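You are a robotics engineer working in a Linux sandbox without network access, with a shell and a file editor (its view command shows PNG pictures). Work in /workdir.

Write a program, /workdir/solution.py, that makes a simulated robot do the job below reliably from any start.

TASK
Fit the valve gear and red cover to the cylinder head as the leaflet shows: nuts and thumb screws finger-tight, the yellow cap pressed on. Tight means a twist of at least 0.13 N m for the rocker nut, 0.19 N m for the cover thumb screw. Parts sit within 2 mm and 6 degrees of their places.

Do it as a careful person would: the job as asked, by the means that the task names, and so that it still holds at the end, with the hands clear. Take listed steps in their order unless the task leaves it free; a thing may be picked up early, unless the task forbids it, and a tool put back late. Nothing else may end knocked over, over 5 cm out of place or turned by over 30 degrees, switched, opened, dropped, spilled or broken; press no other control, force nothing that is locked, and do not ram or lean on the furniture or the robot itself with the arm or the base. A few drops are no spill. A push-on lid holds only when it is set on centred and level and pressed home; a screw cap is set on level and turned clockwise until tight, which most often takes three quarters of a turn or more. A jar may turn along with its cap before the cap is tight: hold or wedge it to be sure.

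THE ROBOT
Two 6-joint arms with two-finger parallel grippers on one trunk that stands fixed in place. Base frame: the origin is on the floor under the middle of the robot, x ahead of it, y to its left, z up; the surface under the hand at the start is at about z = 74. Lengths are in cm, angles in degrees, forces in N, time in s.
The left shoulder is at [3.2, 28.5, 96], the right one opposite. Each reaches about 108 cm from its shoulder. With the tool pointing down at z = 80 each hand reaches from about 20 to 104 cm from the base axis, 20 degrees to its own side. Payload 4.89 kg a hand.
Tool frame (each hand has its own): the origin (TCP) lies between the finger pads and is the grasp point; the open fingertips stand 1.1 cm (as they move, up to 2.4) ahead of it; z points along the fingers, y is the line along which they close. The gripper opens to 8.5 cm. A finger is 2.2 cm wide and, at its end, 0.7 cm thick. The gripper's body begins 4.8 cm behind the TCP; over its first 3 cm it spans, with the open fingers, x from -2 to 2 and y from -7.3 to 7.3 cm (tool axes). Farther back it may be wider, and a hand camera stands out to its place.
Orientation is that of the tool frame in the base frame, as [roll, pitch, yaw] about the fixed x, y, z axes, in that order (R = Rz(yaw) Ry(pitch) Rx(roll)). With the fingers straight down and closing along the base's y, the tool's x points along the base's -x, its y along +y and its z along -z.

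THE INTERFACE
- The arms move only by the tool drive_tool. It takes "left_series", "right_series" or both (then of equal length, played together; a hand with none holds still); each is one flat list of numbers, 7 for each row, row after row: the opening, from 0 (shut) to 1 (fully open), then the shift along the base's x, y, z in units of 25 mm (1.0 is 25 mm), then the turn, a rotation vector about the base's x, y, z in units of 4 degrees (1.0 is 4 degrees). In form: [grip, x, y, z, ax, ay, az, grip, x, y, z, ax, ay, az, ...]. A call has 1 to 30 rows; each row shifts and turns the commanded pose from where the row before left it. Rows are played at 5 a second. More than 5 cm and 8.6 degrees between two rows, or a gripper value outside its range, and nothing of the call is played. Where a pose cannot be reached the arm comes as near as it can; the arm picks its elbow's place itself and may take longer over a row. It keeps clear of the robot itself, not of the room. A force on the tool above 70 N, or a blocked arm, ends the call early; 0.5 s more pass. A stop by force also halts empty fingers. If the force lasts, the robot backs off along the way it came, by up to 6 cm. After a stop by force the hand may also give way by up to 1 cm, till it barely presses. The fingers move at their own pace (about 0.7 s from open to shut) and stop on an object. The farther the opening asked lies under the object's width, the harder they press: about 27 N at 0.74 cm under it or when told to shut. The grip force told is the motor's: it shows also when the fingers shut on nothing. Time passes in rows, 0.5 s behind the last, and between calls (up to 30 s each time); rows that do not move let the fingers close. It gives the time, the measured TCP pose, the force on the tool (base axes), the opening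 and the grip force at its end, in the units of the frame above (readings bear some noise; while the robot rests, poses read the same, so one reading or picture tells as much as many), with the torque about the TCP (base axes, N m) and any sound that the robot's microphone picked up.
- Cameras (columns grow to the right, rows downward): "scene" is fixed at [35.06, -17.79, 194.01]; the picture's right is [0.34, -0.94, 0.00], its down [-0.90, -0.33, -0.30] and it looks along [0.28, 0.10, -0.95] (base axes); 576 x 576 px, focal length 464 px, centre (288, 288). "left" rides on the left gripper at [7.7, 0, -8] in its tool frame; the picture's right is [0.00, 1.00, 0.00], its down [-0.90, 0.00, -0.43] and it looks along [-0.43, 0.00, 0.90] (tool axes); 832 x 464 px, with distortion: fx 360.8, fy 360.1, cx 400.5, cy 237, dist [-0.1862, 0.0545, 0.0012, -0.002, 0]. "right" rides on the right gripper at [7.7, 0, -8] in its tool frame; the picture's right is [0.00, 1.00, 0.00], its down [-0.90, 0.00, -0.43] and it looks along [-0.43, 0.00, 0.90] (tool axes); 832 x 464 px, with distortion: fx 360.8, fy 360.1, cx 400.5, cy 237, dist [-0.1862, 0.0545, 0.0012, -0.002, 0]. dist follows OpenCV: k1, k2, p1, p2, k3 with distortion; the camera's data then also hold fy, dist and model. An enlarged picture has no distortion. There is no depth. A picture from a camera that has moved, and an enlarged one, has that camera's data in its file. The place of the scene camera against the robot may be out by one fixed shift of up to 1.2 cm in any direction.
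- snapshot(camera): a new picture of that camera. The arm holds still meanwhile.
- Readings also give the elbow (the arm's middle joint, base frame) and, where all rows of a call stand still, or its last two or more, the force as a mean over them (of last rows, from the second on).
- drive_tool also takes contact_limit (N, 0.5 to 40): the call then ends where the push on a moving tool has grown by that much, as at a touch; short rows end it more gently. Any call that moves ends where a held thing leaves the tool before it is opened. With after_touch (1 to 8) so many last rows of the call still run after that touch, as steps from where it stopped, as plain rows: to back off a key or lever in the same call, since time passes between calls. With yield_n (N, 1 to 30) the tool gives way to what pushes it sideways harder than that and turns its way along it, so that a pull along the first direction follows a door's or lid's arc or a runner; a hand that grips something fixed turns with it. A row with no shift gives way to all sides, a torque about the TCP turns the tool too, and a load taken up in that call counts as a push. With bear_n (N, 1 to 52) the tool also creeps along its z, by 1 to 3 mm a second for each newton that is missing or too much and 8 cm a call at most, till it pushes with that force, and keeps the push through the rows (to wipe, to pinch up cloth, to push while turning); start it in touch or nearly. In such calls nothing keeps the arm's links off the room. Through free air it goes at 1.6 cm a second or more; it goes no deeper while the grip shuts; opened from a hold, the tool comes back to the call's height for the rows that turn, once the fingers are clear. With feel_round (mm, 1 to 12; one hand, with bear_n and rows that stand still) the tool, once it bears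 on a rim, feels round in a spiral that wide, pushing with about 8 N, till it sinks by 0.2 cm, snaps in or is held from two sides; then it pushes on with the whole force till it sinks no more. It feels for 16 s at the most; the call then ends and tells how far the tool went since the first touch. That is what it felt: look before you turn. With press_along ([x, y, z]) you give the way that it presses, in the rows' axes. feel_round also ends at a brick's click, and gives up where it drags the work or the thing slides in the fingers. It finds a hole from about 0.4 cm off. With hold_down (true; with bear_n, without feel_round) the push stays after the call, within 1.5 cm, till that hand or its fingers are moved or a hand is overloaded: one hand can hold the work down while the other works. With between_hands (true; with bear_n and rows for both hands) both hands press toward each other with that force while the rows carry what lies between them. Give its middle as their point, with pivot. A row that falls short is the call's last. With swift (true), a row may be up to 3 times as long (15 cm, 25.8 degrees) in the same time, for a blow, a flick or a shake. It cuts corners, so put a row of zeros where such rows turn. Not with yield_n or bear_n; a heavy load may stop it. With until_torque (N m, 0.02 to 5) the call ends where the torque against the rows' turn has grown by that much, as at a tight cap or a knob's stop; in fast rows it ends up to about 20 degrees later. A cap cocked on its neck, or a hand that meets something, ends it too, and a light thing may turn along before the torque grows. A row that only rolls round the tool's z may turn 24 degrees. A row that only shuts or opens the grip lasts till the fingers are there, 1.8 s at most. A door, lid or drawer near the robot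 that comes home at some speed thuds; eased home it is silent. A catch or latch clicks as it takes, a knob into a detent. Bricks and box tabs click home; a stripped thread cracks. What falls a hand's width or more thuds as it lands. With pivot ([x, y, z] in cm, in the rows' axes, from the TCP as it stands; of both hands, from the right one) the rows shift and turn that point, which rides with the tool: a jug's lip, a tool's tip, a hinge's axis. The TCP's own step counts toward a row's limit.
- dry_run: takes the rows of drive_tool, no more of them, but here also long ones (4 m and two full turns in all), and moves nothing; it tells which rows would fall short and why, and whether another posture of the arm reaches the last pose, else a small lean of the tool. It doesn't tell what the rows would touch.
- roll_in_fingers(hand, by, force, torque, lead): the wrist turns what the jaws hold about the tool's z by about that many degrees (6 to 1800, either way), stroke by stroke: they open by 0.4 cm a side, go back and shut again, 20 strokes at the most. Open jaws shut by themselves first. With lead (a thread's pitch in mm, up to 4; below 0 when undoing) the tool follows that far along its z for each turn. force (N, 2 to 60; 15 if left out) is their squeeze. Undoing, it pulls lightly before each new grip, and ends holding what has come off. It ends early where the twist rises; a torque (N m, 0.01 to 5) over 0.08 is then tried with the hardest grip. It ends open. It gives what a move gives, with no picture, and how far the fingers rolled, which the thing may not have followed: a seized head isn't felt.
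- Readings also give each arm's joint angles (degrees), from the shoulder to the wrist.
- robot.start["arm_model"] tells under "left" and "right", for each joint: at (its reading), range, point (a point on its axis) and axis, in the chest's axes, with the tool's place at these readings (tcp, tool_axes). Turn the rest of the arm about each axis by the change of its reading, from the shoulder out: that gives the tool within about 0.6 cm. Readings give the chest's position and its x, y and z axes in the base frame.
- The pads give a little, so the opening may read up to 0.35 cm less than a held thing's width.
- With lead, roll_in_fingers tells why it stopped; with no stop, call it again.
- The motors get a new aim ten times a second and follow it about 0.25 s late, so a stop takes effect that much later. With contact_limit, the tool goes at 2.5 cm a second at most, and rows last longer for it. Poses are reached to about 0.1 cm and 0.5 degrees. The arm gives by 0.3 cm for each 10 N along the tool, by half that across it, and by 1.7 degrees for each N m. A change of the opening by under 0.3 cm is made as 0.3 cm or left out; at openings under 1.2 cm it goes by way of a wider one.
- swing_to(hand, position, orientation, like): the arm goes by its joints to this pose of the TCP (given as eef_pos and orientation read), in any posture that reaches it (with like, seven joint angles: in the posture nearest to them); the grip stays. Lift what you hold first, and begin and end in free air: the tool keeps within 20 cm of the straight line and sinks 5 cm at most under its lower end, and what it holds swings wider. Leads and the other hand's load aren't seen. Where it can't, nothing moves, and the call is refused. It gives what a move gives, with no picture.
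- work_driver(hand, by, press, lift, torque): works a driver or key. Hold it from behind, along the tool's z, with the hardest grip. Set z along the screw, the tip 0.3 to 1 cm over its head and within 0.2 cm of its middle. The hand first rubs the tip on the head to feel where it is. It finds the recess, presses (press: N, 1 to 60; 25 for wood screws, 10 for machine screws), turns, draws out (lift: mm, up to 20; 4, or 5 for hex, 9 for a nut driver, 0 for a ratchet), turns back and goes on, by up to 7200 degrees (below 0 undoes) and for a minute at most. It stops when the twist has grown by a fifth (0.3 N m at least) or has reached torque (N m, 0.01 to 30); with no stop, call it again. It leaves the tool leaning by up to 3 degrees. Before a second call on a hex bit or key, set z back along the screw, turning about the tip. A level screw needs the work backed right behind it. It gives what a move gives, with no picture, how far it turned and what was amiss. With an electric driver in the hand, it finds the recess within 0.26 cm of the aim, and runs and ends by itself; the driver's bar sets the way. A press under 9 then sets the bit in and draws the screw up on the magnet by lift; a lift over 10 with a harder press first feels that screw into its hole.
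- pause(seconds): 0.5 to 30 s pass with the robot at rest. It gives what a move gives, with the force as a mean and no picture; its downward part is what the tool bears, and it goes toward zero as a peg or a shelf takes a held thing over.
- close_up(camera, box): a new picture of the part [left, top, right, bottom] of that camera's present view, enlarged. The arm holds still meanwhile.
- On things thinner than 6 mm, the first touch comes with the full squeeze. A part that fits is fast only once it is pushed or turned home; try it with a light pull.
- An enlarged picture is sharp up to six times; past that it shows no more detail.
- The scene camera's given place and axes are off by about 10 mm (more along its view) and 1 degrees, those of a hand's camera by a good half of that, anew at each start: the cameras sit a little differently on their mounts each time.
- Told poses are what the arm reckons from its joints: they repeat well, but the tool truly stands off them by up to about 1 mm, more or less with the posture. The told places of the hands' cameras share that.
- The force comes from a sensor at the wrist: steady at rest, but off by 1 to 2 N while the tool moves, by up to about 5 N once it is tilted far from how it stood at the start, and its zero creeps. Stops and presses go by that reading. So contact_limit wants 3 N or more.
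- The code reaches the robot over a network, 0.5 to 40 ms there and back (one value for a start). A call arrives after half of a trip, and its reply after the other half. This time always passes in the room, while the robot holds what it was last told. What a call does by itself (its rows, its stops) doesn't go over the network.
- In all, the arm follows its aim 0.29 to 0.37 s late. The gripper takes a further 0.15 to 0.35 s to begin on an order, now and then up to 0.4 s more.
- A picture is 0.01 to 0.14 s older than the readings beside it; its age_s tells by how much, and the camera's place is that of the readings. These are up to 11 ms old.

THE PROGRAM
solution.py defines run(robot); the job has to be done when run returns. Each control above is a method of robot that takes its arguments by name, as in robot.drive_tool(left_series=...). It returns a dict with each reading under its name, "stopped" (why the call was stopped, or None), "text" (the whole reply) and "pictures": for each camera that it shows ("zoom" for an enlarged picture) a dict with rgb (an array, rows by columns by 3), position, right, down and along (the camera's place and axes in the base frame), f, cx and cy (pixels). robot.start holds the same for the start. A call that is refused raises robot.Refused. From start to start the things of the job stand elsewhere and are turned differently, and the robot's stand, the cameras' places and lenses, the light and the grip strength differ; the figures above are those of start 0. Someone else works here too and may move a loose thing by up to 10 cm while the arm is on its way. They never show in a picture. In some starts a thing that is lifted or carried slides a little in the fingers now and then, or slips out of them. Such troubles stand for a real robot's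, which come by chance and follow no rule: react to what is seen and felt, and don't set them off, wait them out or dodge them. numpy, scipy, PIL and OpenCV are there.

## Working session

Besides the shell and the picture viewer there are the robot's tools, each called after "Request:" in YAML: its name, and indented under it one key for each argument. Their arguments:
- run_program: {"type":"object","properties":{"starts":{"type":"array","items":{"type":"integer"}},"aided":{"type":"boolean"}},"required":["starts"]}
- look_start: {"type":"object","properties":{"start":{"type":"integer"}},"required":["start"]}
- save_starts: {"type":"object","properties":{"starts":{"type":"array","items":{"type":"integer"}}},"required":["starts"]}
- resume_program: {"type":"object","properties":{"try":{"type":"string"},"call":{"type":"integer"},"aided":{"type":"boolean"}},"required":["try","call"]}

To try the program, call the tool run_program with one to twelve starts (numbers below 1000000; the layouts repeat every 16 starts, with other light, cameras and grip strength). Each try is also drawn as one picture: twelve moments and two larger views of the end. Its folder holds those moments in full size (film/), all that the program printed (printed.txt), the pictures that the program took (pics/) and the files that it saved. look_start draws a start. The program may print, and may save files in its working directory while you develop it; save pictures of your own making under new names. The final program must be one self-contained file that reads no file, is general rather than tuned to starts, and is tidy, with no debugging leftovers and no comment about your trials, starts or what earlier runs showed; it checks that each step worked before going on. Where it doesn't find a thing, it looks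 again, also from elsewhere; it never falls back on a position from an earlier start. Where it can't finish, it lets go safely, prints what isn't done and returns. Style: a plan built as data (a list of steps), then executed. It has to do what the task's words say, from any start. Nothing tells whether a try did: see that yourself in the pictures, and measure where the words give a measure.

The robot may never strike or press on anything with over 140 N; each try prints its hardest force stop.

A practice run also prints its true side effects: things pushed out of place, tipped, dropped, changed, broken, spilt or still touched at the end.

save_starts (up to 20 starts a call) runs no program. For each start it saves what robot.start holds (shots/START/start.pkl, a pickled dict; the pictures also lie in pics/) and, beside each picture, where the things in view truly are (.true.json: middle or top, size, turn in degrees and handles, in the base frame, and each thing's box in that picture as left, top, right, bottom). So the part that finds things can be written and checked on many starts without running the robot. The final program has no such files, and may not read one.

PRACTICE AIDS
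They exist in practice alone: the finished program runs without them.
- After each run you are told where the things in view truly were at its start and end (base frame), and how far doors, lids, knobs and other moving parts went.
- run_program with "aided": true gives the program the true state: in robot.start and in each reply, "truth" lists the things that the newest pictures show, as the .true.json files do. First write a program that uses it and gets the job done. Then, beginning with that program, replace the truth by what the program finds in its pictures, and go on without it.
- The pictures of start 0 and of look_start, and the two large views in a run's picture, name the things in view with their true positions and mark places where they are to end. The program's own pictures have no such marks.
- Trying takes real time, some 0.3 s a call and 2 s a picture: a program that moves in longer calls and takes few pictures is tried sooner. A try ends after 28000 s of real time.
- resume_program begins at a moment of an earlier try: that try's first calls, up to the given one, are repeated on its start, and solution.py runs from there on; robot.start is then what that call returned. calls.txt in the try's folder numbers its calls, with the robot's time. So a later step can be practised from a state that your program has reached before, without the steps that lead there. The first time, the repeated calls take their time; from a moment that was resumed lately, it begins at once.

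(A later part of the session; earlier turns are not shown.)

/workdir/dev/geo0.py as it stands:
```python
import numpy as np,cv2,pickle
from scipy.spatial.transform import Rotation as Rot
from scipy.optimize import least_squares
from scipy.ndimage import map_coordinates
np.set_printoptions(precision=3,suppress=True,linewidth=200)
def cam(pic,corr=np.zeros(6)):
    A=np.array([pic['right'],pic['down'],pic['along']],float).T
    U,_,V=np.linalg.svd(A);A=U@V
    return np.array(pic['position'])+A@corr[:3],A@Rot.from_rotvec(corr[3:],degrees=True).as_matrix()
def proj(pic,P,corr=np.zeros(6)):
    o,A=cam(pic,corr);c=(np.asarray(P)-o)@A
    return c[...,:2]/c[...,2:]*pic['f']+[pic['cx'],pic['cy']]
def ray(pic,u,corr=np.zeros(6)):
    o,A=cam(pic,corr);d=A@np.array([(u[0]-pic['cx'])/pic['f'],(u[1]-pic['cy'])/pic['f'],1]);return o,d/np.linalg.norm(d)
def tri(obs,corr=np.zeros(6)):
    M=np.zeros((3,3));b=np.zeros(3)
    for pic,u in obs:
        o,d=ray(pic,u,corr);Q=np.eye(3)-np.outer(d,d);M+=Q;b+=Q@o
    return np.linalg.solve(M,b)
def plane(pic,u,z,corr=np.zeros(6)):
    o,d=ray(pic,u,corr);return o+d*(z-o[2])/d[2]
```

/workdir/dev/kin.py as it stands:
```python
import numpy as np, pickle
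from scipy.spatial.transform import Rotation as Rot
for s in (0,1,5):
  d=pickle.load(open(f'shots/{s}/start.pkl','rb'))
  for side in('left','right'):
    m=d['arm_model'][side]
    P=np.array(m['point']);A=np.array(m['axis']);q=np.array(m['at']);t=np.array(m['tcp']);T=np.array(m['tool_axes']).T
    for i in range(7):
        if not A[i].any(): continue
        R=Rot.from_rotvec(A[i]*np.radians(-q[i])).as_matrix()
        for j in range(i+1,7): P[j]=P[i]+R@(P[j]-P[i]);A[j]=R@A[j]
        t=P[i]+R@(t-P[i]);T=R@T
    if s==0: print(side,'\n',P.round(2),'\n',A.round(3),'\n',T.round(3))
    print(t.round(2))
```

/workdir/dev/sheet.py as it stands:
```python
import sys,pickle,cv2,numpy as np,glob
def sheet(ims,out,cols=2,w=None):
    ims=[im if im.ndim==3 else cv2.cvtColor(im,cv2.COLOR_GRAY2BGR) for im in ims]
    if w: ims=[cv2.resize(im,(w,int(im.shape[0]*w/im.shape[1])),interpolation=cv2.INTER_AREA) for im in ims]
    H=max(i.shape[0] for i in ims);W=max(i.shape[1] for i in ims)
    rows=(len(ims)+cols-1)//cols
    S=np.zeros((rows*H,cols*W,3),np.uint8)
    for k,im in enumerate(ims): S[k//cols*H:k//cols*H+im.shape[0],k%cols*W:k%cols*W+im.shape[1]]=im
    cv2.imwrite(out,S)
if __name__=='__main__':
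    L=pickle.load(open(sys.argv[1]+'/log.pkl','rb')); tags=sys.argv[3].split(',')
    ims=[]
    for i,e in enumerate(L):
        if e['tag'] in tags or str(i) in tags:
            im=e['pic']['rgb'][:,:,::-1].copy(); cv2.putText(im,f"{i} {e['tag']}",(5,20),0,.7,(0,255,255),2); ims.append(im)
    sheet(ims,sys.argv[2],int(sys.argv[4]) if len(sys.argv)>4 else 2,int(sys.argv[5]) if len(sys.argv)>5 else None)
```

Request:
run_program:
  starts: [0,1,2,3,4,5,6,7,8,9,10,11]
  aided: true

```text
start 0: the program ran to its end; ended at 208 s after 166 calls; force stops 0; side effects: none; picture: runs/012_start0/film.png
truly, at the start (base frame, cm): pushrod middle [76.8, 33.3, 78.2], turned -93.0 degrees; rocker arm middle [55.7, 18.4, 74.7], turned -96.0 degrees; pivot collar middle [68.5, 24.1, 74.5], turned -125.0 degrees; pushrod middle [76.7, 29.3, 78.2], turned -93.0 degrees; rocker arm middle [48.4, 29.0, 74.7], turned 115.0 degrees; pivot collar middle [50.9, 11.9, 74.5], turned -174.0 degrees; pushrod middle [76.5, 25.3, 78.2], turned -93.0 degrees; rocker arm middle [63.9, 11.0, 74.7], turned 118.0 degrees; pivot collar middle [57.5, 23.6, 74.5], turned 109.0 degrees; pushrod middle [76.3, 21.4, 78.2], turned -93.0 degrees; rocker arm middle [89.3, 30.7, 74.7], turned 53.0 degrees; pivot collar middle [55.5, -11.2, 74.5], turned -17.0 degrees; rocker cover middle [85.2, -47.6, 78.9], turned 143.0 degrees; rocker nut middle [77.0, -14.4, 74.7], turned 40.0 degrees; rocker nut middle [64.8, -45.9, 74.7], turned 138.0 degrees; rocker nut middle [57.6, -21.3, 74.7], turned -16.0 degrees
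truly, at the end (base frame, cm): pushrod middle [76.8, 33.2, 78.2], turned -93.0 degrees; rocker arm middle [55.7, 18.4, 74.7], turned -96.0 degrees; pivot collar middle [68.5, 24.1, 74.5], turned -125.0 degrees; pushrod middle [76.7, 29.2, 78.2], turned -93.0 degrees; rocker arm middle [48.5, 29.0, 74.7], turned 115.0 degrees; pivot collar middle [50.9, 11.9, 74.5], turned -174.0 degrees; pushrod middle [76.5, 25.2, 78.2], turned -93.0 degrees; rocker arm middle [63.9, 11.0, 74.7], turned 118.0 degrees; pivot collar middle [57.5, 23.6, 74.5], turned 109.0 degrees; pushrod middle [76.2, 21.2, 78.2], turned -93.0 degrees; rocker arm middle [89.3, 30.7, 74.7], turned 53.0 degrees; pivot collar middle [55.5, -11.2, 74.5], turned -17.0 degrees; rocker cover middle [85.3, -47.7, 78.9], turned 142.0 degrees; rocker nut middle [77.0, -14.4, 74.7], turned 40.0 degrees; rocker nut middle [64.9, -45.9, 74.7], turned 138.0 degrees; rocker nut middle [57.6, -21.3, 74.7], turned -16.0 degrees
done pushrod 34
done pushrod 62
done rocker arm 92
CHANGE pushrod leg 1 t 108.6 z 96.95 w 0.8 [ -0.1   0.    4.2 -93.    1. ] -> [  0.1  -0.    4.1 -93.    0. ] None
done pushrod 120
done pushrod 147
CHANGE rocker cover leg 1 t 167.4 z 97.01 w 3.34 [ -0.   -0.1   5.  143.    0. ] -> [ -0.    0.1   5.  143.    0. ] None
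done rocker cover 178
done rocker nut 208

start 1: the program ran to its end; ended at 273 s after 209 calls; force stops 0; side effects: none; picture: runs/012_start1/film.png
truly, at the start (base frame, cm): pushrod middle [73.6, 25.1, 78.2], turned -85.0 degrees; rocker arm middle [46.7, 6.1, 74.7], turned 145.0 degrees; pivot collar middle [53.5, 10.3, 74.5], turned -3.0 degrees; pushrod middle [74.0, 21.1, 78.2], turned -85.0 degrees; rocker arm middle [94.1, 26.1, 74.7], turned 144.0 degrees; pivot collar middle [50.8, -0.6, 74.5], turned 97.0 degrees; pushrod middle [74.3, 17.1, 78.2], turned -85.0 degrees; rocker arm middle [66.0, 13.5, 74.7], turned 148.0 degrees; pivot collar middle [45.7, -10.9, 74.5], turned 158.0 degrees; pushrod middle [74.7, 13.1, 78.2], turned -85.0 degrees; rocker arm middle [55.9, 30.5, 74.7], turned -52.0 degrees; pivot collar middle [48.9, -15.8, 74.5], turned 7.0 degrees; rocker cover middle [63.9, -44.6, 78.9], turned 31.0 degrees; rocker nut middle [51.6, -24.3, 74.7], turned -145.0 degrees; rocker nut middle [42.0, -26.4, 74.7], turned 171.0 degrees; rocker nut middle [47.8, -19.6, 74.7], turned 26.0 degrees
truly, at the end (base frame, cm): pushrod middle [73.7, 25.1, 78.2], turned -84.0 degrees; rocker arm middle [46.7, 6.0, 74.7], turned 145.0 degrees; pivot collar middle [53.5, 10.3, 74.5], turned -3.0 degrees; pushrod middle [74.0, 21.1, 78.2], turned -75.0 degrees; rocker arm middle [94.1, 26.1, 74.7], turned 144.0 degrees; pivot collar middle [50.8, -0.6, 74.5], turned 97.0 degrees; pushrod middle [74.4, 17.1, 78.2], turned -84.0 degrees; rocker arm middle [66.0, 13.5, 74.7], turned 148.0 degrees; pivot collar middle [45.7, -11.0, 74.5], turned 158.0 degrees; pushrod middle [74.8, 13.1, 78.2], turned -85.0 degrees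; rocker arm middle [55.9, 30.5, 74.7], turned -52.0 degrees; pivot collar middle [48.9, -15.8, 74.5], turned 7.0 degrees; rocker cover middle [65.2, -48.8, 78.9], turned 28.0 degrees; rocker nut middle [51.6, -24.3, 74.7], turned -145.0 degrees; rocker nut middle [42.0, -26.4, 74.7], turned 171.0 degrees; rocker nut middle [47.8, -19.6, 74.7], turned 26.0 degrees
done pushrod 35
done rocker arm 65
done pushrod 94
done pushrod 121
done pivot collar 154
done pushrod 186
done rocker arm 216
CHANGE rocker cover leg 0 t 231.9 z 96.91 w 0.0 [ 0.  -0.   5.1 31.   0. ] -> [-1.1 -2.6 18.  28.   0. ] stopped in row 6 (right hand): the held thing left the tool; the commanded pose is now the measured one
   now ([65.1, -47.2, 78.9], 0)
done rocker cover 243
done rocker nut 273

start 2: the program ran to its end; ended at 160 s after 129 calls; force stops 0; side effects: none; picture: runs/012_start2/film.png
truly, at the start (base frame, cm): pushrod middle [78.0, 41.0, 78.2], turned -90.0 degrees; rocker arm middle [80.5, 11.7, 74.7], turned -167.0 degrees; pivot collar middle [72.0, 41.1, 74.5], turned 80.0 degrees; pushrod middle [78.0, 37.0, 78.2], turned -90.0 degrees; rocker arm middle [89.7, 31.0, 74.7], turned -65.0 degrees; pivot collar middle [53.0, 15.6, 74.5], turned -124.0 degrees; pushrod middle [78.0, 33.0, 78.2], turned -90.0 degrees; rocker arm middle [58.5, 24.3, 74.7], turned -37.0 degrees; pivot collar middle [62.7, 35.3, 74.5], turned 145.0 degrees; pushrod middle [78.0, 29.0, 78.2], turned -90.0 degrees; rocker arm middle [80.1, -4.0, 74.7], turned 29.0 degrees; pivot collar middle [52.6, -8.9, 74.5], turned 53.0 degrees; rocker cover middle [66.0, -35.1, 78.9], turned -170.0 degrees; rocker nut middle [48.3, 14.6, 74.7], turned -34.0 degrees; rocker nut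 middle [55.7, -4.0, 74.7], turned -41.0 degrees; rocker nut middle [55.6, 0.1, 74.7], turned -178.0 degrees
truly, at the end (base frame, cm): pushrod middle [78.0, 41.0, 78.2], turned -90.0 degrees; rocker arm middle [80.5, 11.7, 74.7], turned -167.0 degrees; pivot collar middle [72.0, 41.1, 74.5], turned 80.0 degrees; pushrod middle [78.0, 37.1, 78.2], turned -90.0 degrees; rocker arm middle [89.7, 31.0, 74.7], turned -65.0 degrees; pivot collar middle [53.0, 15.6, 74.5], turned -124.0 degrees; pushrod middle [78.0, 33.0, 78.2], turned -90.0 degrees; rocker arm middle [58.5, 24.3, 74.7], turned -37.0 degrees; pivot collar middle [62.7, 35.3, 74.5], turned 145.0 degrees; pushrod middle [78.0, 29.1, 78.2], turned -90.0 degrees; rocker arm middle [80.1, -4.0, 74.7], turned 29.0 degrees; pivot collar middle [52.6, -8.9, 74.5], turned 53.0 degrees; rocker cover middle [71.9, -38.0, 78.9], turned -167.0 degrees; rocker nut middle [48.3, 14.6, 74.7], turned -34.0 degrees; rocker nut middle [55.7, -4.0, 74.7], turned -41.0 degrees; rocker nut middle [55.6, 0.1, 74.7], turned -178.0 degrees
done pushrod 34
done pushrod 62
done pushrod 89
done pivot collar 118
done pushrod 145
MOVED late rocker cover [ 5.9 -2.9  0. ]

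start 3: the program ran to its end; ended at 266 s after 209 calls; force stops 0; side effects: none; picture: runs/012_start3/film.png
truly, at the start (base frame, cm): pushrod middle [63.2, 38.1, 78.2], turned -78.0 degrees; rocker arm middle [44.4, 7.7, 74.7], turned 78.0 degrees; pivot collar middle [68.2, 5.8, 74.5], turned -74.0 degrees; pushrod middle [64.0, 34.2, 78.2], turned -78.0 degrees; rocker arm middle [39.6, 16.9, 74.7], turned 103.0 degrees; pivot collar middle [52.1, 34.4, 74.5], turned 105.0 degrees; pushrod middle [64.9, 30.3, 78.2], turned -78.0 degrees; rocker arm middle [76.8, 35.0, 74.7], turned 108.0 degrees; pivot collar middle [46.5, 2.3, 74.5], turned -151.0 degrees; pushrod middle [65.7, 26.3, 78.2], turned -78.0 degrees; rocker arm middle [39.0, -0.1, 74.7], turned 75.0 degrees; pivot collar middle [55.4, 24.8, 74.5], turned 29.0 degrees; rocker cover middle [58.7, -31.9, 78.9], turned -3.0 degrees; rocker nut middle [49.1, -21.2, 74.7], turned -89.0 degrees; rocker nut middle [41.5, -9.2, 74.7], turned 158.0 degrees; rocker nut middle [44.6, -16.5, 74.7], turned 51.0 degrees
truly, at the end (base frame, cm): pushrod middle [63.2, 38.1, 78.2], turned -78.0 degrees; rocker arm middle [44.3, 7.8, 74.7], turned 79.0 degrees; pivot collar middle [68.2, 5.8, 74.5], turned -74.0 degrees; pushrod middle [64.0, 34.2, 78.2], turned -78.0 degrees; rocker arm middle [39.7, 16.8, 74.7], turned 103.0 degrees; pivot collar middle [52.1, 34.4, 74.5], turned 108.0 degrees; pushrod middle [64.9, 30.3, 78.2], turned -78.0 degrees; rocker arm middle [76.8, 35.1, 74.7], turned 108.0 degrees; pivot collar middle [46.5, 2.4, 74.5], turned -157.0 degrees; pushrod middle [65.7, 26.3, 78.2], turned -79.0 degrees; rocker arm middle [39.0, -0.1, 74.7], turned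 75.0 degrees; pivot collar middle [55.4, 24.8, 74.5], turned 29.0 degrees; rocker cover middle [58.7, -31.9, 78.9], turned -3.0 degrees; rocker nut middle [49.1, -21.2, 74.7], turned -89.0 degrees; rocker nut middle [41.5, -9.2, 74.7], turned 158.0 degrees; rocker nut middle [44.6, -16.5, 74.7], turned 51.0 degrees
CHANGE pushrod leg 0 t 21.2 z 96.98 w 0.76 [  0.1  -0.1   4.1 -79.    1. ] -> [ -0.1  -0.    4.1 -79.    1. ] None
done pushrod 35
done rocker arm 66
done pushrod 94
CHANGE rocker arm leg 0 t 108.7 z 86.69 w 0.0 [ 0.5 -0.1  3.8 90.   0. ] -> [ 0.5 -0.1 12.  90.   0. ] stopped in row 3 (left hand): the held thing left the tool; the commanded pose is now the measured one
   now ([39.7, 16.8, 74.7], 0)
done rocker arm 119
done pivot collar 149
done pushrod 177
done rocker arm 207
done pivot collar 238
done pushrod 266

start 4: the program ran to its end; ended at 267 s after 212 calls; force stops 0; side effects: none; picture: runs/012_start4/film.png
truly, at the start (base frame, cm): pushrod middle [73.0, 46.0, 78.2], turned -90.0 degrees; rocker arm middle [66.7, 29.9, 74.7], turned 177.0 degrees; pivot collar middle [52.2, 30.8, 74.5], turned 111.0 degrees; pushrod middle [73.0, 42.0, 78.2], turned -90.0 degrees; rocker arm middle [49.5, 6.2, 74.7], turned 69.0 degrees; pivot collar middle [74.0, 17.8, 74.5], turned -29.0 degrees; pushrod middle [73.0, 38.0, 78.2], turned -90.0 degrees; rocker arm middle [74.8, 8.5, 74.7], turned -170.0 degrees; pivot collar middle [50.5, 17.0, 74.5], turned 90.0 degrees; pushrod middle [73.0, 34.0, 78.2], turned -90.0 degrees; rocker arm middle [47.4, 43.0, 74.7], turned -151.0 degrees; pivot collar middle [58.3, 26.7, 74.5], turned 124.0 degrees; rocker cover middle [68.9, -26.6, 78.9], turned -100.0 degrees; rocker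 nut middle [51.4, -35.3, 74.7], turned 77.0 degrees; rocker nut middle [54.4, -19.7, 74.7], turned -140.0 degrees; rocker nut middle [43.3, -16.0, 74.7], turned -160.0 degrees
truly, at the end (base frame, cm): pushrod middle [73.1, 46.0, 78.2], turned -90.0 degrees; rocker arm middle [66.7, 29.9, 74.7], turned 177.0 degrees; pivot collar middle [52.1, 30.8, 74.5], turned 112.0 degrees; pushrod middle [73.1, 42.0, 78.2], turned -90.0 degrees; rocker arm middle [49.5, 6.2, 74.7], turned 69.0 degrees; pivot collar middle [74.0, 17.8, 74.5], turned -29.0 degrees; pushrod middle [73.1, 38.0, 78.2], turned -90.0 degrees; rocker arm middle [74.8, 8.5, 74.7], turned -170.0 degrees; pivot collar middle [50.5, 17.0, 74.5], turned 90.0 degrees; pushrod middle [73.1, 34.0, 78.2], turned -120.0 degrees; rocker arm middle [47.5, 43.0, 74.7], turned -152.0 degrees; pivot collar middle [58.3, 26.7, 74.5], turned 124.0 degrees; rocker cover middle [68.9, -26.7, 78.9], turned -105.0 degrees; rocker nut middle [51.5, -35.3, 74.7], turned 77.0 degrees; rocker nut middle [54.4, -19.7, 74.7], turned -140.0 degrees; rocker nut middle [43.3, -16.0, 74.7], turned -160.0 degrees
done pushrod 34
done pivot collar 64
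done pushrod 92
done pushrod 119
CHANGE pushrod leg 2 t 137.1 z 96.98 w 0.82 [ -0.1   0.    4.1 -90.    0. ] -> [  -0.    -0.     4.1 -120.     0. ] None
done pushrod 146
done rocker arm 177
CHANGE rocker cover leg 1 t 196.5 z 97.02 w 3.28 [   0.1    0.     5.1 -100.     0. ] -> [   0.    -0.     5.1 -105.     0. ] None
done rocker cover 208
done rocker nut 238
done rocker nut 267

start 5: the program ran to its end; ended at 261 s after 213 calls; force stops 0; side effects: none; picture: runs/012_start5/film.png
truly, at the start (base frame, cm): pushrod middle [68.0, 31.0, 78.2], turned -90.0 degrees; rocker arm middle [78.8, 28.6, 74.7], turned 146.0 degrees; pivot collar middle [62.0, 34.4, 74.5], turned 51.0 degrees; pushrod middle [68.0, 27.0, 78.2], turned -90.0 degrees; rocker arm middle [40.1, 11.0, 74.7], turned -78.0 degrees; pivot collar middle [48.1, 11.1, 74.5], turned 171.0 degrees; pushrod middle [68.0, 23.0, 78.2], turned -90.0 degrees; rocker arm middle [49.5, 36.4, 74.7], turned 33.0 degrees; pivot collar middle [46.3, -4.4, 74.5], turned 135.0 degrees; pushrod middle [68.0, 19.0, 78.2], turned -90.0 degrees; rocker arm middle [43.8, 26.3, 74.7], turned -12.0 degrees; pivot collar middle [38.6, 35.3, 74.5], turned -138.0 degrees; rocker cover middle [63.2, -46.5, 78.9], turned 4.0 degrees; rocker nut middle [68.3, -4.1, 74.7], turned -23.0 degrees; rocker nut middle [45.3, 5.5, 74.7], turned -11.0 degrees; rocker nut middle [45.7, -22.7, 74.7], turned 18.0 degrees
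truly, at the end (base frame, cm): pushrod middle [67.9, 31.0, 78.2], turned -90.0 degrees; rocker arm middle [78.9, 28.5, 74.7], turned 146.0 degrees; pivot collar middle [62.0, 34.4, 74.5], turned 51.0 degrees; pushrod middle [67.9, 27.0, 78.2], turned -90.0 degrees; rocker arm middle [40.0, 11.1, 74.7], turned -79.0 degrees; pivot collar middle [48.1, 11.1, 74.5], turned 171.0 degrees; pushrod middle [67.9, 23.0, 78.2], turned -90.0 degrees; rocker arm middle [49.5, 36.3, 74.7], turned 37.0 degrees; pivot collar middle [46.4, -4.4, 74.5], turned 143.0 degrees; pushrod middle [68.0, 19.0, 78.2], turned -90.0 degrees; rocker arm middle [43.8, 26.4, 74.7], turned -11.0 degrees; pivot collar middle [38.6, 35.3, 74.5], turned -138.0 degrees; rocker cover middle [63.2, -46.5, 78.9], turned 4.0 degrees; rocker nut middle [68.3, -4.1, 74.7], turned -23.0 degrees; rocker nut middle [45.3, 5.5, 74.7], turned -11.0 degrees; rocker nut middle [45.7, -22.7, 74.7], turned 18.0 degrees
done pushrod 33
done rocker arm 61
done pushrod 88
done rocker arm 116
done pushrod 143
CHANGE rocker arm leg 0 t 157.8 z 96.94 w 2.4 [ 0.6 -0.   1.9 90.   0. ] -> [ 0.5 -0.   1.9 93.   2. ] None
done rocker arm 171
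CHANGE pivot collar leg 1 t 190.7 z 96.94 w 1.95 [ -0.1  -0.1   2.1 135.    0. ] -> [ -0.1  -0.    2.  142.    0. ] None
done pivot collar 202
done pushrod 233
CHANGE rocker arm leg 0 t 247.8 z 97.0 w 2.4 [ -0.7  -0.    1.8 -90.    0. ] -> [ -0.7  -0.    1.9 -89.    2. ] None
done rocker arm 261

start 6: the program ran to its end; ended at 220 s after 175 calls; force stops 0; side effects: none; picture: runs/012_start6/film.png
truly, at the start (base frame, cm): pushrod middle [70.7, 28.8, 78.2], turned -86.0 degrees; rocker arm middle [53.9, 32.9, 74.7], turned 76.0 degrees; pivot collar middle [66.3, 38.4, 74.5], turned 166.0 degrees; pushrod middle [71.0, 24.8, 78.2], turned -86.0 degrees; rocker arm middle [61.4, 17.2, 74.7], turned -108.0 degrees; pivot collar middle [43.4, -9.7, 74.5], turned 47.0 degrees; pushrod middle [71.3, 20.8, 78.2], turned -86.0 degrees; rocker arm middle [77.5, -9.0, 74.7], turned -157.0 degrees; pivot collar middle [51.3, -4.6, 74.5], turned 14.0 degrees; pushrod middle [71.6, 16.8, 78.2], turned -86.0 degrees; rocker arm middle [50.7, 17.5, 74.7], turned -2.0 degrees; pivot collar middle [72.1, -4.1, 74.5], turned 7.0 degrees; rocker cover middle [64.3, -36.0, 78.9], turned 1.0 degrees; rocker nut middle [54.1, 10.6, 74.7], turned 54.0 degrees; rocker nut middle [78.6, -30.4, 74.7], turned -132.0 degrees; rocker nut middle [49.9, -34.8, 74.7], turned -101.0 degrees
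truly, at the end (base frame, cm): pushrod middle [70.7, 28.8, 78.2], turned -85.0 degrees; rocker arm middle [53.9, 32.9, 74.7], turned 75.0 degrees; pivot collar middle [66.3, 38.4, 74.5], turned 165.0 degrees; pushrod middle [70.9, 24.8, 78.2], turned -85.0 degrees; rocker arm middle [61.4, 17.2, 74.7], turned -108.0 degrees; pivot collar middle [44.6, -2.9, 74.5], turned 32.0 degrees; pushrod middle [71.2, 20.8, 78.2], turned -85.0 degrees; rocker arm middle [77.5, -9.0, 74.7], turned -157.0 degrees; pivot collar middle [51.3, -4.6, 74.5], turned 14.0 degrees; pushrod middle [71.6, 16.9, 78.2], turned -84.0 degrees; rocker arm middle [50.7, 17.5, 74.7], turned -2.0 degrees; pivot collar middle [72.1, -4.1, 74.5], turned 7.0 degrees; rocker cover middle [64.3, -36.1, 78.9], turned 2.0 degrees; rocker nut middle [54.1, 10.6, 74.7], turned 54.0 degrees; rocker nut middle [78.6, -30.4, 74.7], turned -132.0 degrees; rocker nut middle [49.9, -34.8, 74.7], turned -101.0 degrees
done pushrod 34
done rocker arm 62
done pivot collar 90
done pushrod 117
MOVED late pivot collar [1.2 6.8 0. ]
done pushrod 164
done pushrod 191
done rocker cover 220

start 7: the program ran to its end; ended at 273 s after 211 calls; force stops 0; side effects: none; picture: runs/012_start7/film.png
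truly, at the start (base frame, cm): pushrod middle [67.3, 28.3, 78.2], turned -93.0 degrees; rocker arm middle [79.2, 29.0, 74.7], turned -160.0 degrees; pivot collar middle [39.1, 1.1, 74.5], turned 152.0 degrees; pushrod middle [67.1, 24.3, 78.2], turned -93.0 degrees; rocker arm middle [81.5, 19.6, 74.7], turned -39.0 degrees; pivot collar middle [46.3, -7.6, 74.5], turned -97.0 degrees; pushrod middle [66.9, 20.3, 78.2], turned -93.0 degrees; rocker arm middle [52.6, 31.9, 74.7], turned -88.0 degrees; pivot collar middle [60.0, 22.5, 74.5], turned 150.0 degrees; pushrod middle [66.7, 16.3, 78.2], turned -93.0 degrees; rocker arm middle [53.3, 23.6, 74.7], turned 30.0 degrees; pivot collar middle [46.8, 10.8, 74.5], turned 14.0 degrees; rocker cover middle [72.9, -44.4, 78.9], turned 51.0 degrees; rocker nut middle [63.2, -26.0, 74.7], turned 156.0 degrees; rocker nut middle [43.0, -12.5, 74.7], turned -27.0 degrees; rocker nut middle [42.5, -43.6, 74.7], turned -55.0 degrees
truly, at the end (base frame, cm): pushrod middle [67.4, 28.2, 78.2], turned -93.0 degrees; rocker arm middle [79.3, 29.0, 74.7], turned -160.0 degrees; pivot collar middle [39.0, 1.1, 74.5], turned 156.0 degrees; pushrod middle [67.0, 24.3, 78.2], turned -93.0 degrees; rocker arm middle [81.5, 19.6, 74.7], turned -39.0 degrees; pivot collar middle [46.2, -7.6, 74.5], turned -97.0 degrees; pushrod middle [66.8, 20.2, 78.2], turned -94.0 degrees; rocker arm middle [52.6, 31.9, 74.7], turned -87.0 degrees; pivot collar middle [60.0, 22.5, 74.5], turned 150.0 degrees; pushrod middle [66.6, 16.2, 78.2], turned -93.0 degrees; rocker arm middle [53.3, 23.6, 74.7], turned 30.0 degrees; pivot collar middle [46.9, 10.7, 74.5], turned 15.0 degrees; rocker cover middle [72.9, -44.4, 78.9], turned 51.0 degrees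; rocker nut middle [63.2, -26.0, 74.7], turned 156.0 degrees; rocker nut middle [43.0, -12.5, 74.7], turned -27.0 degrees; rocker nut middle [42.5, -43.6, 74.7], turned -55.0 degrees
done pushrod 34
CHANGE rocker arm leg 2 t 54.2 z 96.97 w 2.41 [ -0.6   0.1   1.9 -90.    0. ] -> [ -0.7  -0.1   1.9 -90.    1. ] None
done rocker arm 64
done pivot collar 94
done pushrod 123
done pivot collar 156
done pushrod 186
done rocker arm 216
done pushrod 244
done pivot collar 273

start 8: the program ran to its end; ended at 206 s after 166 calls; force stops 0; side effects: none; picture: runs/012_start8/film.png
truly, at the start (base frame, cm): pushrod middle [75.8, 34.8, 78.2], turned -84.0 degrees; rocker arm middle [81.6, 3.8, 74.7], turned 166.0 degrees; pivot collar middle [53.3, 4.6, 74.5], turned -126.0 degrees; pushrod middle [76.2, 30.9, 78.2], turned -84.0 degrees; rocker arm middle [50.1, -8.8, 74.7], turned 138.0 degrees; pivot collar middle [67.7, 22.3, 74.5], turned 91.0 degrees; pushrod middle [76.6, 26.9, 78.2], turned -84.0 degrees; rocker arm middle [60.0, 24.3, 74.7], turned 37.0 degrees; pivot collar middle [90.6, 37.7, 74.5], turned 160.0 degrees; pushrod middle [77.0, 22.9, 78.2], turned -84.0 degrees; rocker arm middle [49.3, 25.8, 74.7], turned 119.0 degrees; pivot collar middle [61.9, 34.4, 74.5], turned 68.0 degrees; rocker cover middle [78.7, -39.2, 78.9], turned 107.0 degrees; rocker nut middle [62.6, -46.2, 74.7], turned 145.0 degrees; rocker nut middle [56.6, -49.0, 74.7], turned 77.0 degrees; rocker nut middle [52.1, -22.7, 74.7], turned -72.0 degrees
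truly, at the end (base frame, cm): pushrod middle [75.8, 34.8, 78.2], turned -83.0 degrees; rocker arm middle [81.6, 3.8, 74.7], turned 166.0 degrees; pivot collar middle [53.3, 4.6, 74.5], turned -126.0 degrees; pushrod middle [76.2, 30.8, 78.2], turned -61.0 degrees; rocker arm middle [50.1, -8.8, 74.7], turned 138.0 degrees; pivot collar middle [67.7, 22.3, 74.5], turned 91.0 degrees; pushrod middle [76.6, 26.9, 78.2], turned -84.0 degrees; rocker arm middle [60.0, 24.3, 74.7], turned 37.0 degrees; pivot collar middle [90.6, 37.7, 74.5], turned 160.0 degrees; pushrod middle [77.1, 22.9, 78.2], turned -61.0 degrees; rocker arm middle [49.3, 25.8, 74.7], turned 119.0 degrees; pivot collar middle [61.9, 34.3, 74.5], turned 68.0 degrees; rocker cover middle [78.7, -39.2, 78.9], turned 106.0 degrees; rocker nut middle [62.6, -46.2, 74.7], turned 145.0 degrees; rocker nut middle [56.6, -49.0, 74.7], turned 77.0 degrees; rocker nut middle [52.1, -22.7, 74.7], turned -72.0 degrees
done pushrod 34
CHANGE pushrod leg 2 t 52.2 z 97.04 w 0.74 [  0.   -0.    4.2 -84.    0. ] -> [ -0.    0.    4.1 -61.    0. ] None
done pushrod 62
done pushrod 89
CHANGE pushrod leg 2 t 106.9 z 97.01 w 0.74 [ -0.1  -0.    4.2 -84.    0. ] -> [ -0.1   0.    4.2 -61.    0. ] None
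done pushrod 116
done pivot collar 145
done rocker cover 176
done rocker nut 206

start 9: the program ran to its end; ended at 231 s after 187 calls; force stops 0; side effects: none; picture: runs/012_start9/film.png
truly, at the start (base frame, cm): pushrod middle [76.5, 39.1, 78.2], turned -90.0 degrees; rocker arm middle [56.6, 35.1, 74.7], turned 114.0 degrees; pivot collar middle [63.3, 28.5, 74.5], turned 131.0 degrees; pushrod middle [76.5, 35.1, 78.2], turned -90.0 degrees; rocker arm middle [81.7, 5.1, 74.7], turned 1.0 degrees; pivot collar middle [67.9, 27.4, 74.5], turned 21.0 degrees; pushrod middle [76.5, 31.1, 78.2], turned -90.0 degrees; rocker arm middle [55.0, 16.1, 74.7], turned 103.0 degrees; pivot collar middle [54.0, 9.5, 74.5], turned 150.0 degrees; pushrod middle [76.5, 27.1, 78.2], turned -90.0 degrees; rocker arm middle [55.4, -5.0, 74.7], turned 145.0 degrees; pivot collar middle [83.3, 12.8, 74.5], turned 100.0 degrees; rocker cover middle [77.3, -31.0, 78.9], turned 151.0 degrees; rocker nut middle [59.1, -12.3, 74.7], turned 39.0 degrees; rocker nut middle [49.6, -9.1, 74.7], turned -19.0 degrees; rocker nut middle [81.1, -1.7, 74.7], turned 148.0 degrees
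truly, at the end (base frame, cm): pushrod middle [76.4, 39.1, 78.2], turned -90.0 degrees; rocker arm middle [56.5, 35.1, 74.7], turned 114.0 degrees; pivot collar middle [63.4, 28.6, 74.5], turned 130.0 degrees; pushrod middle [76.4, 35.1, 78.2], turned -90.0 degrees; rocker arm middle [81.7, 5.1, 74.7], turned 1.0 degrees; pivot collar middle [68.0, 27.3, 74.5], turned 22.0 degrees; pushrod middle [76.5, 31.1, 78.2], turned -90.0 degrees; rocker arm middle [55.0, 16.1, 74.7], turned 103.0 degrees; pivot collar middle [54.0, 9.5, 74.5], turned 150.0 degrees; pushrod middle [76.4, 27.1, 78.2], turned -89.0 degrees; rocker arm middle [55.4, -5.0, 74.7], turned 145.0 degrees; pivot collar middle [83.3, 12.8, 74.5], turned 100.0 degrees; rocker cover middle [77.3, -30.9, 78.9], turned 151.0 degrees; rocker nut middle [59.1, -12.3, 74.7], turned 39.0 degrees; rocker nut middle [49.6, -9.1, 74.7], turned -19.0 degrees; rocker nut middle [81.1, -1.7, 74.7], turned 148.0 degrees
done pushrod 34
done rocker arm 63
done pivot collar 91
done pushrod 117
done pivot collar 146
done pushrod 173
done pushrod 200
done rocker cover 231

start 10: the program ran to its end; ended at 194 s after 153 calls; force stops 0; side effects: none; picture: runs/012_start10/film.png
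truly, at the start (base frame, cm): pushrod middle [83.4, 33.7, 78.2], turned -93.0 degrees; rocker arm middle [67.2, 12.2, 74.7], turned 87.0 degrees; pivot collar middle [53.2, 5.9, 74.5], turned 22.0 degrees; pushrod middle [83.2, 29.7, 78.2], turned -93.0 degrees; rocker arm middle [58.3, 25.9, 74.7], turned 103.0 degrees; pivot collar middle [67.1, 22.4, 74.5], turned -95.0 degrees; pushrod middle [83.0, 25.7, 78.2], turned -93.0 degrees; rocker arm middle [87.2, -16.9, 74.7], turned 39.0 degrees; pivot collar middle [76.1, 21.7, 74.5], turned 51.0 degrees; pushrod middle [82.8, 21.7, 78.2], turned -93.0 degrees; rocker arm middle [103.8, 21.4, 74.7], turned -51.0 degrees; pivot collar middle [84.2, -4.9, 74.5], turned 27.0 degrees; rocker cover middle [83.1, -39.2, 78.9], turned 169.0 degrees; rocker nut middle [62.1, -22.7, 74.7], turned 48.0 degrees; rocker nut middle [57.9, -29.2, 74.7], turned -34.0 degrees; rocker nut middle [63.9, -32.3, 74.7], turned 111.0 degrees
truly, at the end (base frame, cm): pushrod middle [83.3, 33.7, 78.2], turned -93.0 degrees; rocker arm middle [67.2, 12.2, 74.7], turned 87.0 degrees; pivot collar middle [53.2, 5.9, 74.5], turned 22.0 degrees; pushrod middle [83.2, 29.7, 78.2], turned -93.0 degrees; rocker arm middle [58.3, 25.9, 74.7], turned 103.0 degrees; pivot collar middle [67.1, 22.4, 74.5], turned -95.0 degrees; pushrod middle [83.0, 25.6, 78.2], turned -93.0 degrees; rocker arm middle [87.2, -16.9, 74.7], turned 39.0 degrees; pivot collar middle [76.1, 21.7, 74.5], turned 51.0 degrees; pushrod middle [82.8, 21.6, 78.2], turned -93.0 degrees; rocker arm middle [103.8, 21.4, 74.7], turned -51.0 degrees; pivot collar middle [84.2, -4.9, 74.5], turned 27.0 degrees; rocker cover middle [83.1, -39.2, 78.9], turned 166.0 degrees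; rocker nut middle [62.1, -22.7, 74.7], turned 48.0 degrees; rocker nut middle [56.5, -35.3, 74.7], turned -30.0 degrees; rocker nut middle [63.9, -32.3, 74.7], turned 111.0 degrees
done pushrod 36
done pushrod 63
done pushrod 91
done pushrod 119
CHANGE rocker cover leg 1 t 139.4 z 97.02 w 3.27 [  0.    0.    5.1 169.    0. ] -> [ -0.   -0.1   5.1 166.    0. ] None
done rocker cover 151
MOVED late rocker nut [-1.4 -6.1  0. ]
done rocker nut 194

start 11: the program ran to its end; ended at 232 s after 187 calls; force stops 0; side effects: none; picture: runs/012_start11/film.png
truly, at the start (base frame, cm): pushrod middle [86.5, 35.3, 78.2], turned -95.0 degrees; rocker arm middle [64.7, 19.7, 74.7], turned 41.0 degrees; pivot collar middle [94.6, 37.4, 74.5], turned 169.0 degrees; pushrod middle [86.1, 31.4, 78.2], turned -95.0 degrees; rocker arm middle [56.2, 4.1, 74.7], turned -91.0 degrees; pivot collar middle [78.2, 14.4, 74.5], turned -117.0 degrees; pushrod middle [85.7, 27.4, 78.2], turned -95.0 degrees; rocker arm middle [88.4, 3.9, 74.7], turned 37.0 degrees; pivot collar middle [72.6, 24.9, 74.5], turned -48.0 degrees; pushrod middle [85.4, 23.4, 78.2], turned -95.0 degrees; rocker arm middle [54.5, -3.7, 74.7], turned -128.0 degrees; pivot collar middle [62.4, 33.6, 74.5], turned -35.0 degrees; rocker cover middle [84.4, -42.0, 78.9], turned 4.0 degrees; rocker nut middle [83.8, -17.6, 74.7], turned -137.0 degrees; rocker nut middle [62.3, -41.5, 74.7], turned 14.0 degrees; rocker nut middle [53.1, -32.8, 74.7], turned -22.0 degrees
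truly, at the end (base frame, cm): pushrod middle [86.5, 35.3, 78.2], turned -96.0 degrees; rocker arm middle [64.7, 19.7, 74.7], turned 41.0 degrees; pivot collar middle [94.6, 37.4, 74.5], turned 169.0 degrees; pushrod middle [86.2, 31.3, 78.2], turned -96.0 degrees; rocker arm middle [56.2, 4.1, 74.7], turned -91.0 degrees; pivot collar middle [78.2, 14.4, 74.5], turned -117.0 degrees; pushrod middle [85.7, 27.4, 78.2], turned -98.0 degrees; rocker arm middle [88.4, 3.9, 74.7], turned 37.0 degrees; pivot collar middle [72.6, 24.9, 74.5], turned -48.0 degrees; pushrod middle [85.3, 23.3, 78.2], turned -97.0 degrees; rocker arm middle [54.5, -3.7, 74.7], turned -128.0 degrees; pivot collar middle [62.4, 33.6, 74.5], turned -35.0 degrees; rocker cover middle [84.4, -42.0, 78.9], turned 4.0 degrees; rocker nut middle [83.8, -17.6, 74.7], turned -137.0 degrees; rocker nut middle [62.3, -41.5, 74.7], turned 14.0 degrees; rocker nut middle [53.2, -32.8, 74.7], turned -22.0 degrees
done pushrod 35
done pushrod 62
done pushrod 88
done pushrod 115
done pivot collar 144
done rocker cover 174
done rocker nut 203
done rocker nut 232
```

```bash
cd /workdir/dev; cat > t10.py <<'E'
from fit0 import *
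s=pickle.load(open('../shots/2/start.pkl','rb'));p=s['pictures']['scene']
a=plane(p,(224,204),74);b=plane(p,(429,218),74);print(a,b,np.linalg.norm(a-b))
for z in(94,96,98,100,102):
    c=plane(p,(218,59),z);d=plane(p,(466,74),z);print(z,c,d,np.linalg.norm(c-d),np.linalg.norm(c-a))
for k in range(0,32,3):
    s=pickle.load(open(f'../shots/{k}/start.pkl','rb'));print(k,s['chest position'],s['chest axes'][0],s['left_eef_pos'],s['left_orientation'],s['right_eef_pos'],s['right_orientation'],s['pictures']['scene']['position'],s['left_grip_width'])
m=s['arm_model']['left'];print({k:np.round(v,2).tolist() for k,v in m.items()})
E
python3 t10.py; python3 kin.py | head -24
```

```text
[89.432 22.511 74.   ] [ 85.82 -20.26  74.  ] 42.92310712531256
94 [109.405  21.782  94.   ] [105.704 -23.65   94.   ] 45.582500937965456 28.274966808891623
96 [107.824  21.498  96.   ] [104.209 -22.877  96.   ] 44.52145575784522 28.693324333086696
98 [106.243  21.214  98.   ] [102.714 -22.103  98.   ] 43.460410577724986 29.330892425505855
100 [104.662  20.93  100.   ] [101.22 -21.33 100.  ] 42.39936539760474 30.173778610286764
102 [103.081  20.646 102.   ] [ 99.725 -20.556 102.   ] 41.3383202174845 31.205349809314914
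0 [0.0, -0.01, 95.99] [1.0, -0.0002, 0.0] [52.84, 18.8, 110.41] [180.0, -0.1, -179.9] [54.92, -27.17, 103.94] [-180.0, 0.0, -180.0] [ 35.06 -17.79 194.01] 8.51
3 [0.0, 0.01, 95.98] [1.0, -0.0002, 0.0] [51.87, 21.29, 112.0] [-180.0, 0.1, -180.0] [51.94, -20.99, 113.83] [-180.0, 0.0, 180.0] [ 45.91  71.56 152.8 ] 8.53
6 [0.01, 0.01, 95.99] [1.0, -0.0002, 0.0] [54.0, 15.01, 105.4] [-180.0, 0.0, 180.0] [57.69, -32.51, 113.7] [180.0, 0.0, -180.0] [ 41.28 -93.44 129.92] 8.51
9 [-0.02, -0.02, 95.98] [1.0, -0.0002, 0.0] [53.67, 16.25, 112.5] [180.0, 0.0, 180.0] [65.71, -36.06, 108.85] [-179.8, 0.1, 179.9] [ 30.64 -46.97 170.82] 8.51
12 [-0.0, -0.02, 96.0] [1.0, -0.0002, 0.0] [59.97, 23.56, 104.41] [-180.0, 0.0, -180.0] [50.98, -23.33, 108.14] [180.0, 0.0, 180.0] [ 43.11 -26.48 181.75] 8.52
15 [0.01, 0.0, 96.01] [1.0, -0.0002, 0.0] [53.45, 16.92, 112.99] [180.0, 0.1, 180.0] [63.51, -38.08, 104.4] [-179.9, 0.0, 180.0] [ 19.61 -92.7  151.38] 8.53
18 [0.02, -0.03, 96.0] [1.0, -0.0002, 0.0] [62.38, 42.11, 111.44] [-180.0, 0.0, -180.0] [61.28, -12.05, 106.59] [-180.0, 0.0, -180.0] [ 22.62 -62.96 140.59] 8.52
21 [0.02, 0.02, 96.02] [1.0, -0.0002, 0.0] [55.0, 10.8, 107.53] [-180.0, 0.0, -180.0] [53.41, -32.07, 112.94] [-180.0, 0.0, 180.0] [ 53.35 -89.8  141.8 ] 8.51
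24 [-0.0, 0.02, 96.0] [1.0, -0.0002, 0.0] [51.78, 21.5, 113.49] [-179.9, 0.0, 180.0] [58.53, -19.02, 113.61] [180.0, -0.1, -180.0] [  4.27 -69.23 147.63] 8.51
27 [-0.0, 0.02, 96.01] [1.0, -0.0002, 0.0] [58.3, 30.8, 112.28] [-179.9, 0.1, 179.9] [64.1, -33.91, 110.12] [-180.0, 0.0, 180.0] [ 25.16  -3.25 222.68] 8.53
30 [0.0, -0.0, 95.98] [1.0, -0.0002, 0.0] [52.22, 20.4, 104.15] [-180.0, 0.0, -180.0] [53.87, -15.45, 107.08] [180.0, 0.0, 179.9] [ 20.78 -12.5  186.77] 8.51Traceback (most recent call last):
  File "/workdir/dev/t10.py", line 8, in <module>
    m=s['arm_model']['left'];print({k:np.round(v,2).tolist() for k,v in m.items()})
                                      ~~~~~~~~^^^^^
    return _wrapfunc(a, 'round', decimals=decimals, out=out)
    return _wrapit(obj, method, *args, **kwds)
    result = getattr(arr, method)(*args, **kwds)
numpy._core._exceptions._UFuncOutputCastingError: Cannot cast ufunc 'multiply' output from dtype('float64') to dtype('bool') with casting rule 'same_kind'
Traceback (most recent call last):
  File "/workdir/dev/kin.py", line 4, in <module>
    d=pickle.load(open(f'shots/{s}/start.pkl','rb'))
                  ~~~~^^^^^^^^^^^^^^^^^^^^^^^^^^^^^
FileNotFoundError: [Errno 2] No such file or directory: 'shots/0/start.pkl'
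```

```bash
cd /workdir; python3 dev/kin.py | head -44; python3 - <<'E'
import pickle
s=pickle.load(open('shots/2/start.pkl','rb'));m=s['arm_model']['left']
for k,v in m.items(): print(k,v)
E
```

```text
left 
 [[ 6.   42.    0.  ]
 [ 6.   28.21  0.  ]
 [ 6.   28.21  0.  ]
 [ 6.   41.3  42.5 ]
 [ 6.   41.3  81.7 ]
 [ 6.   28.59 81.7 ]
 [15.99 18.6  81.7 ]] 
 [[ 0.  0. -1.]
 [ 0.  1.  0.]
 [ 0.  0.  0.]
 [ 0.  1. -0.]
 [-0. -1.  0.]
 [ 1. -0. -0.]
 [ 0.  1.  0.]] 
 [[-1. -0. -0.]
 [-0.  0. -1.]
 [ 0. -1. -0.]]
[15.99  4.39 81.7 ]
right 
 [[  6.   -42.     0.  ]
 [  6.   -28.2    0.  ]
 [  6.   -28.2    0.  ]
 [  6.   -41.3   42.5 ]
 [  6.   -41.3   81.69]
 [  6.   -28.6   81.69]
 [ 16.   -18.6   81.7 ]] 
 [[ 0.  0.  1.]
 [-0.  1.  0.]
 [ 0.  0.  0.]
 [-0.  1.  0.]
 [ 0. -1.  0.]
 [-1. -0. -0.]
 [-0.  1.  0.]] 
 [[-1.  0. -0.]
 [-0. -0.  1.]
 [ 0.  1.  0.]]
[15.99 -4.4  81.7 ]
[16.    4.4  81.71]
[16.  -4.4 81.7]
[16.01  4.39 81.69]
[16.01 -4.4  81.7 ]
at [-7.23, -3.76, 0.0, 96.87, 93.06, 90.0, -7.2]
range [[-170.0, 170.0], [-95.0, 112.0], [0.0, 0.0], [2.0, 164.0], [-66.0, 273.0], [-170.0, 170.0], [-175.0, 175.0]]
point [[6.0, 42.0, 0.0], [7.74, 28.31, 0.0], [7.74, 28.31, 0.0], [3.32, 40.95, 42.41], [42.15, 45.88, 40.28], [43.75, 33.28, 40.28], [53.66, 34.54, 30.27]]
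axis [[0.0, 0.0, -1.0], [-0.1258, 0.9921, 0.0], [0.0, 0.0, 0.0], [-0.1258, 0.9921, 0.0], [0.1258, -0.9921, 0.0], [0.9921, 0.1258, -0.0009], [0.0009, 0.0001, 1.0]]
slides [False, False, False, False, False, False, False]
tcp [53.65, 34.54, 16.07]
tool_axes [[-1.0, -0.0004, 0.0009], [-0.0004, 1.0, -0.0001], [-0.0009, -0.0001, -1.0]]
```

```bash
cd /workdir; df -h /workdir | tail -1; du -sh runs; python3 dev/sheet.py runs/006_start2 view/a.png 8,9,10,11,12,13,14,15,16,20,21,22 3 600
```

```text
/dev/vda        252G  2.4G   79G   3% /
771M	runs
```

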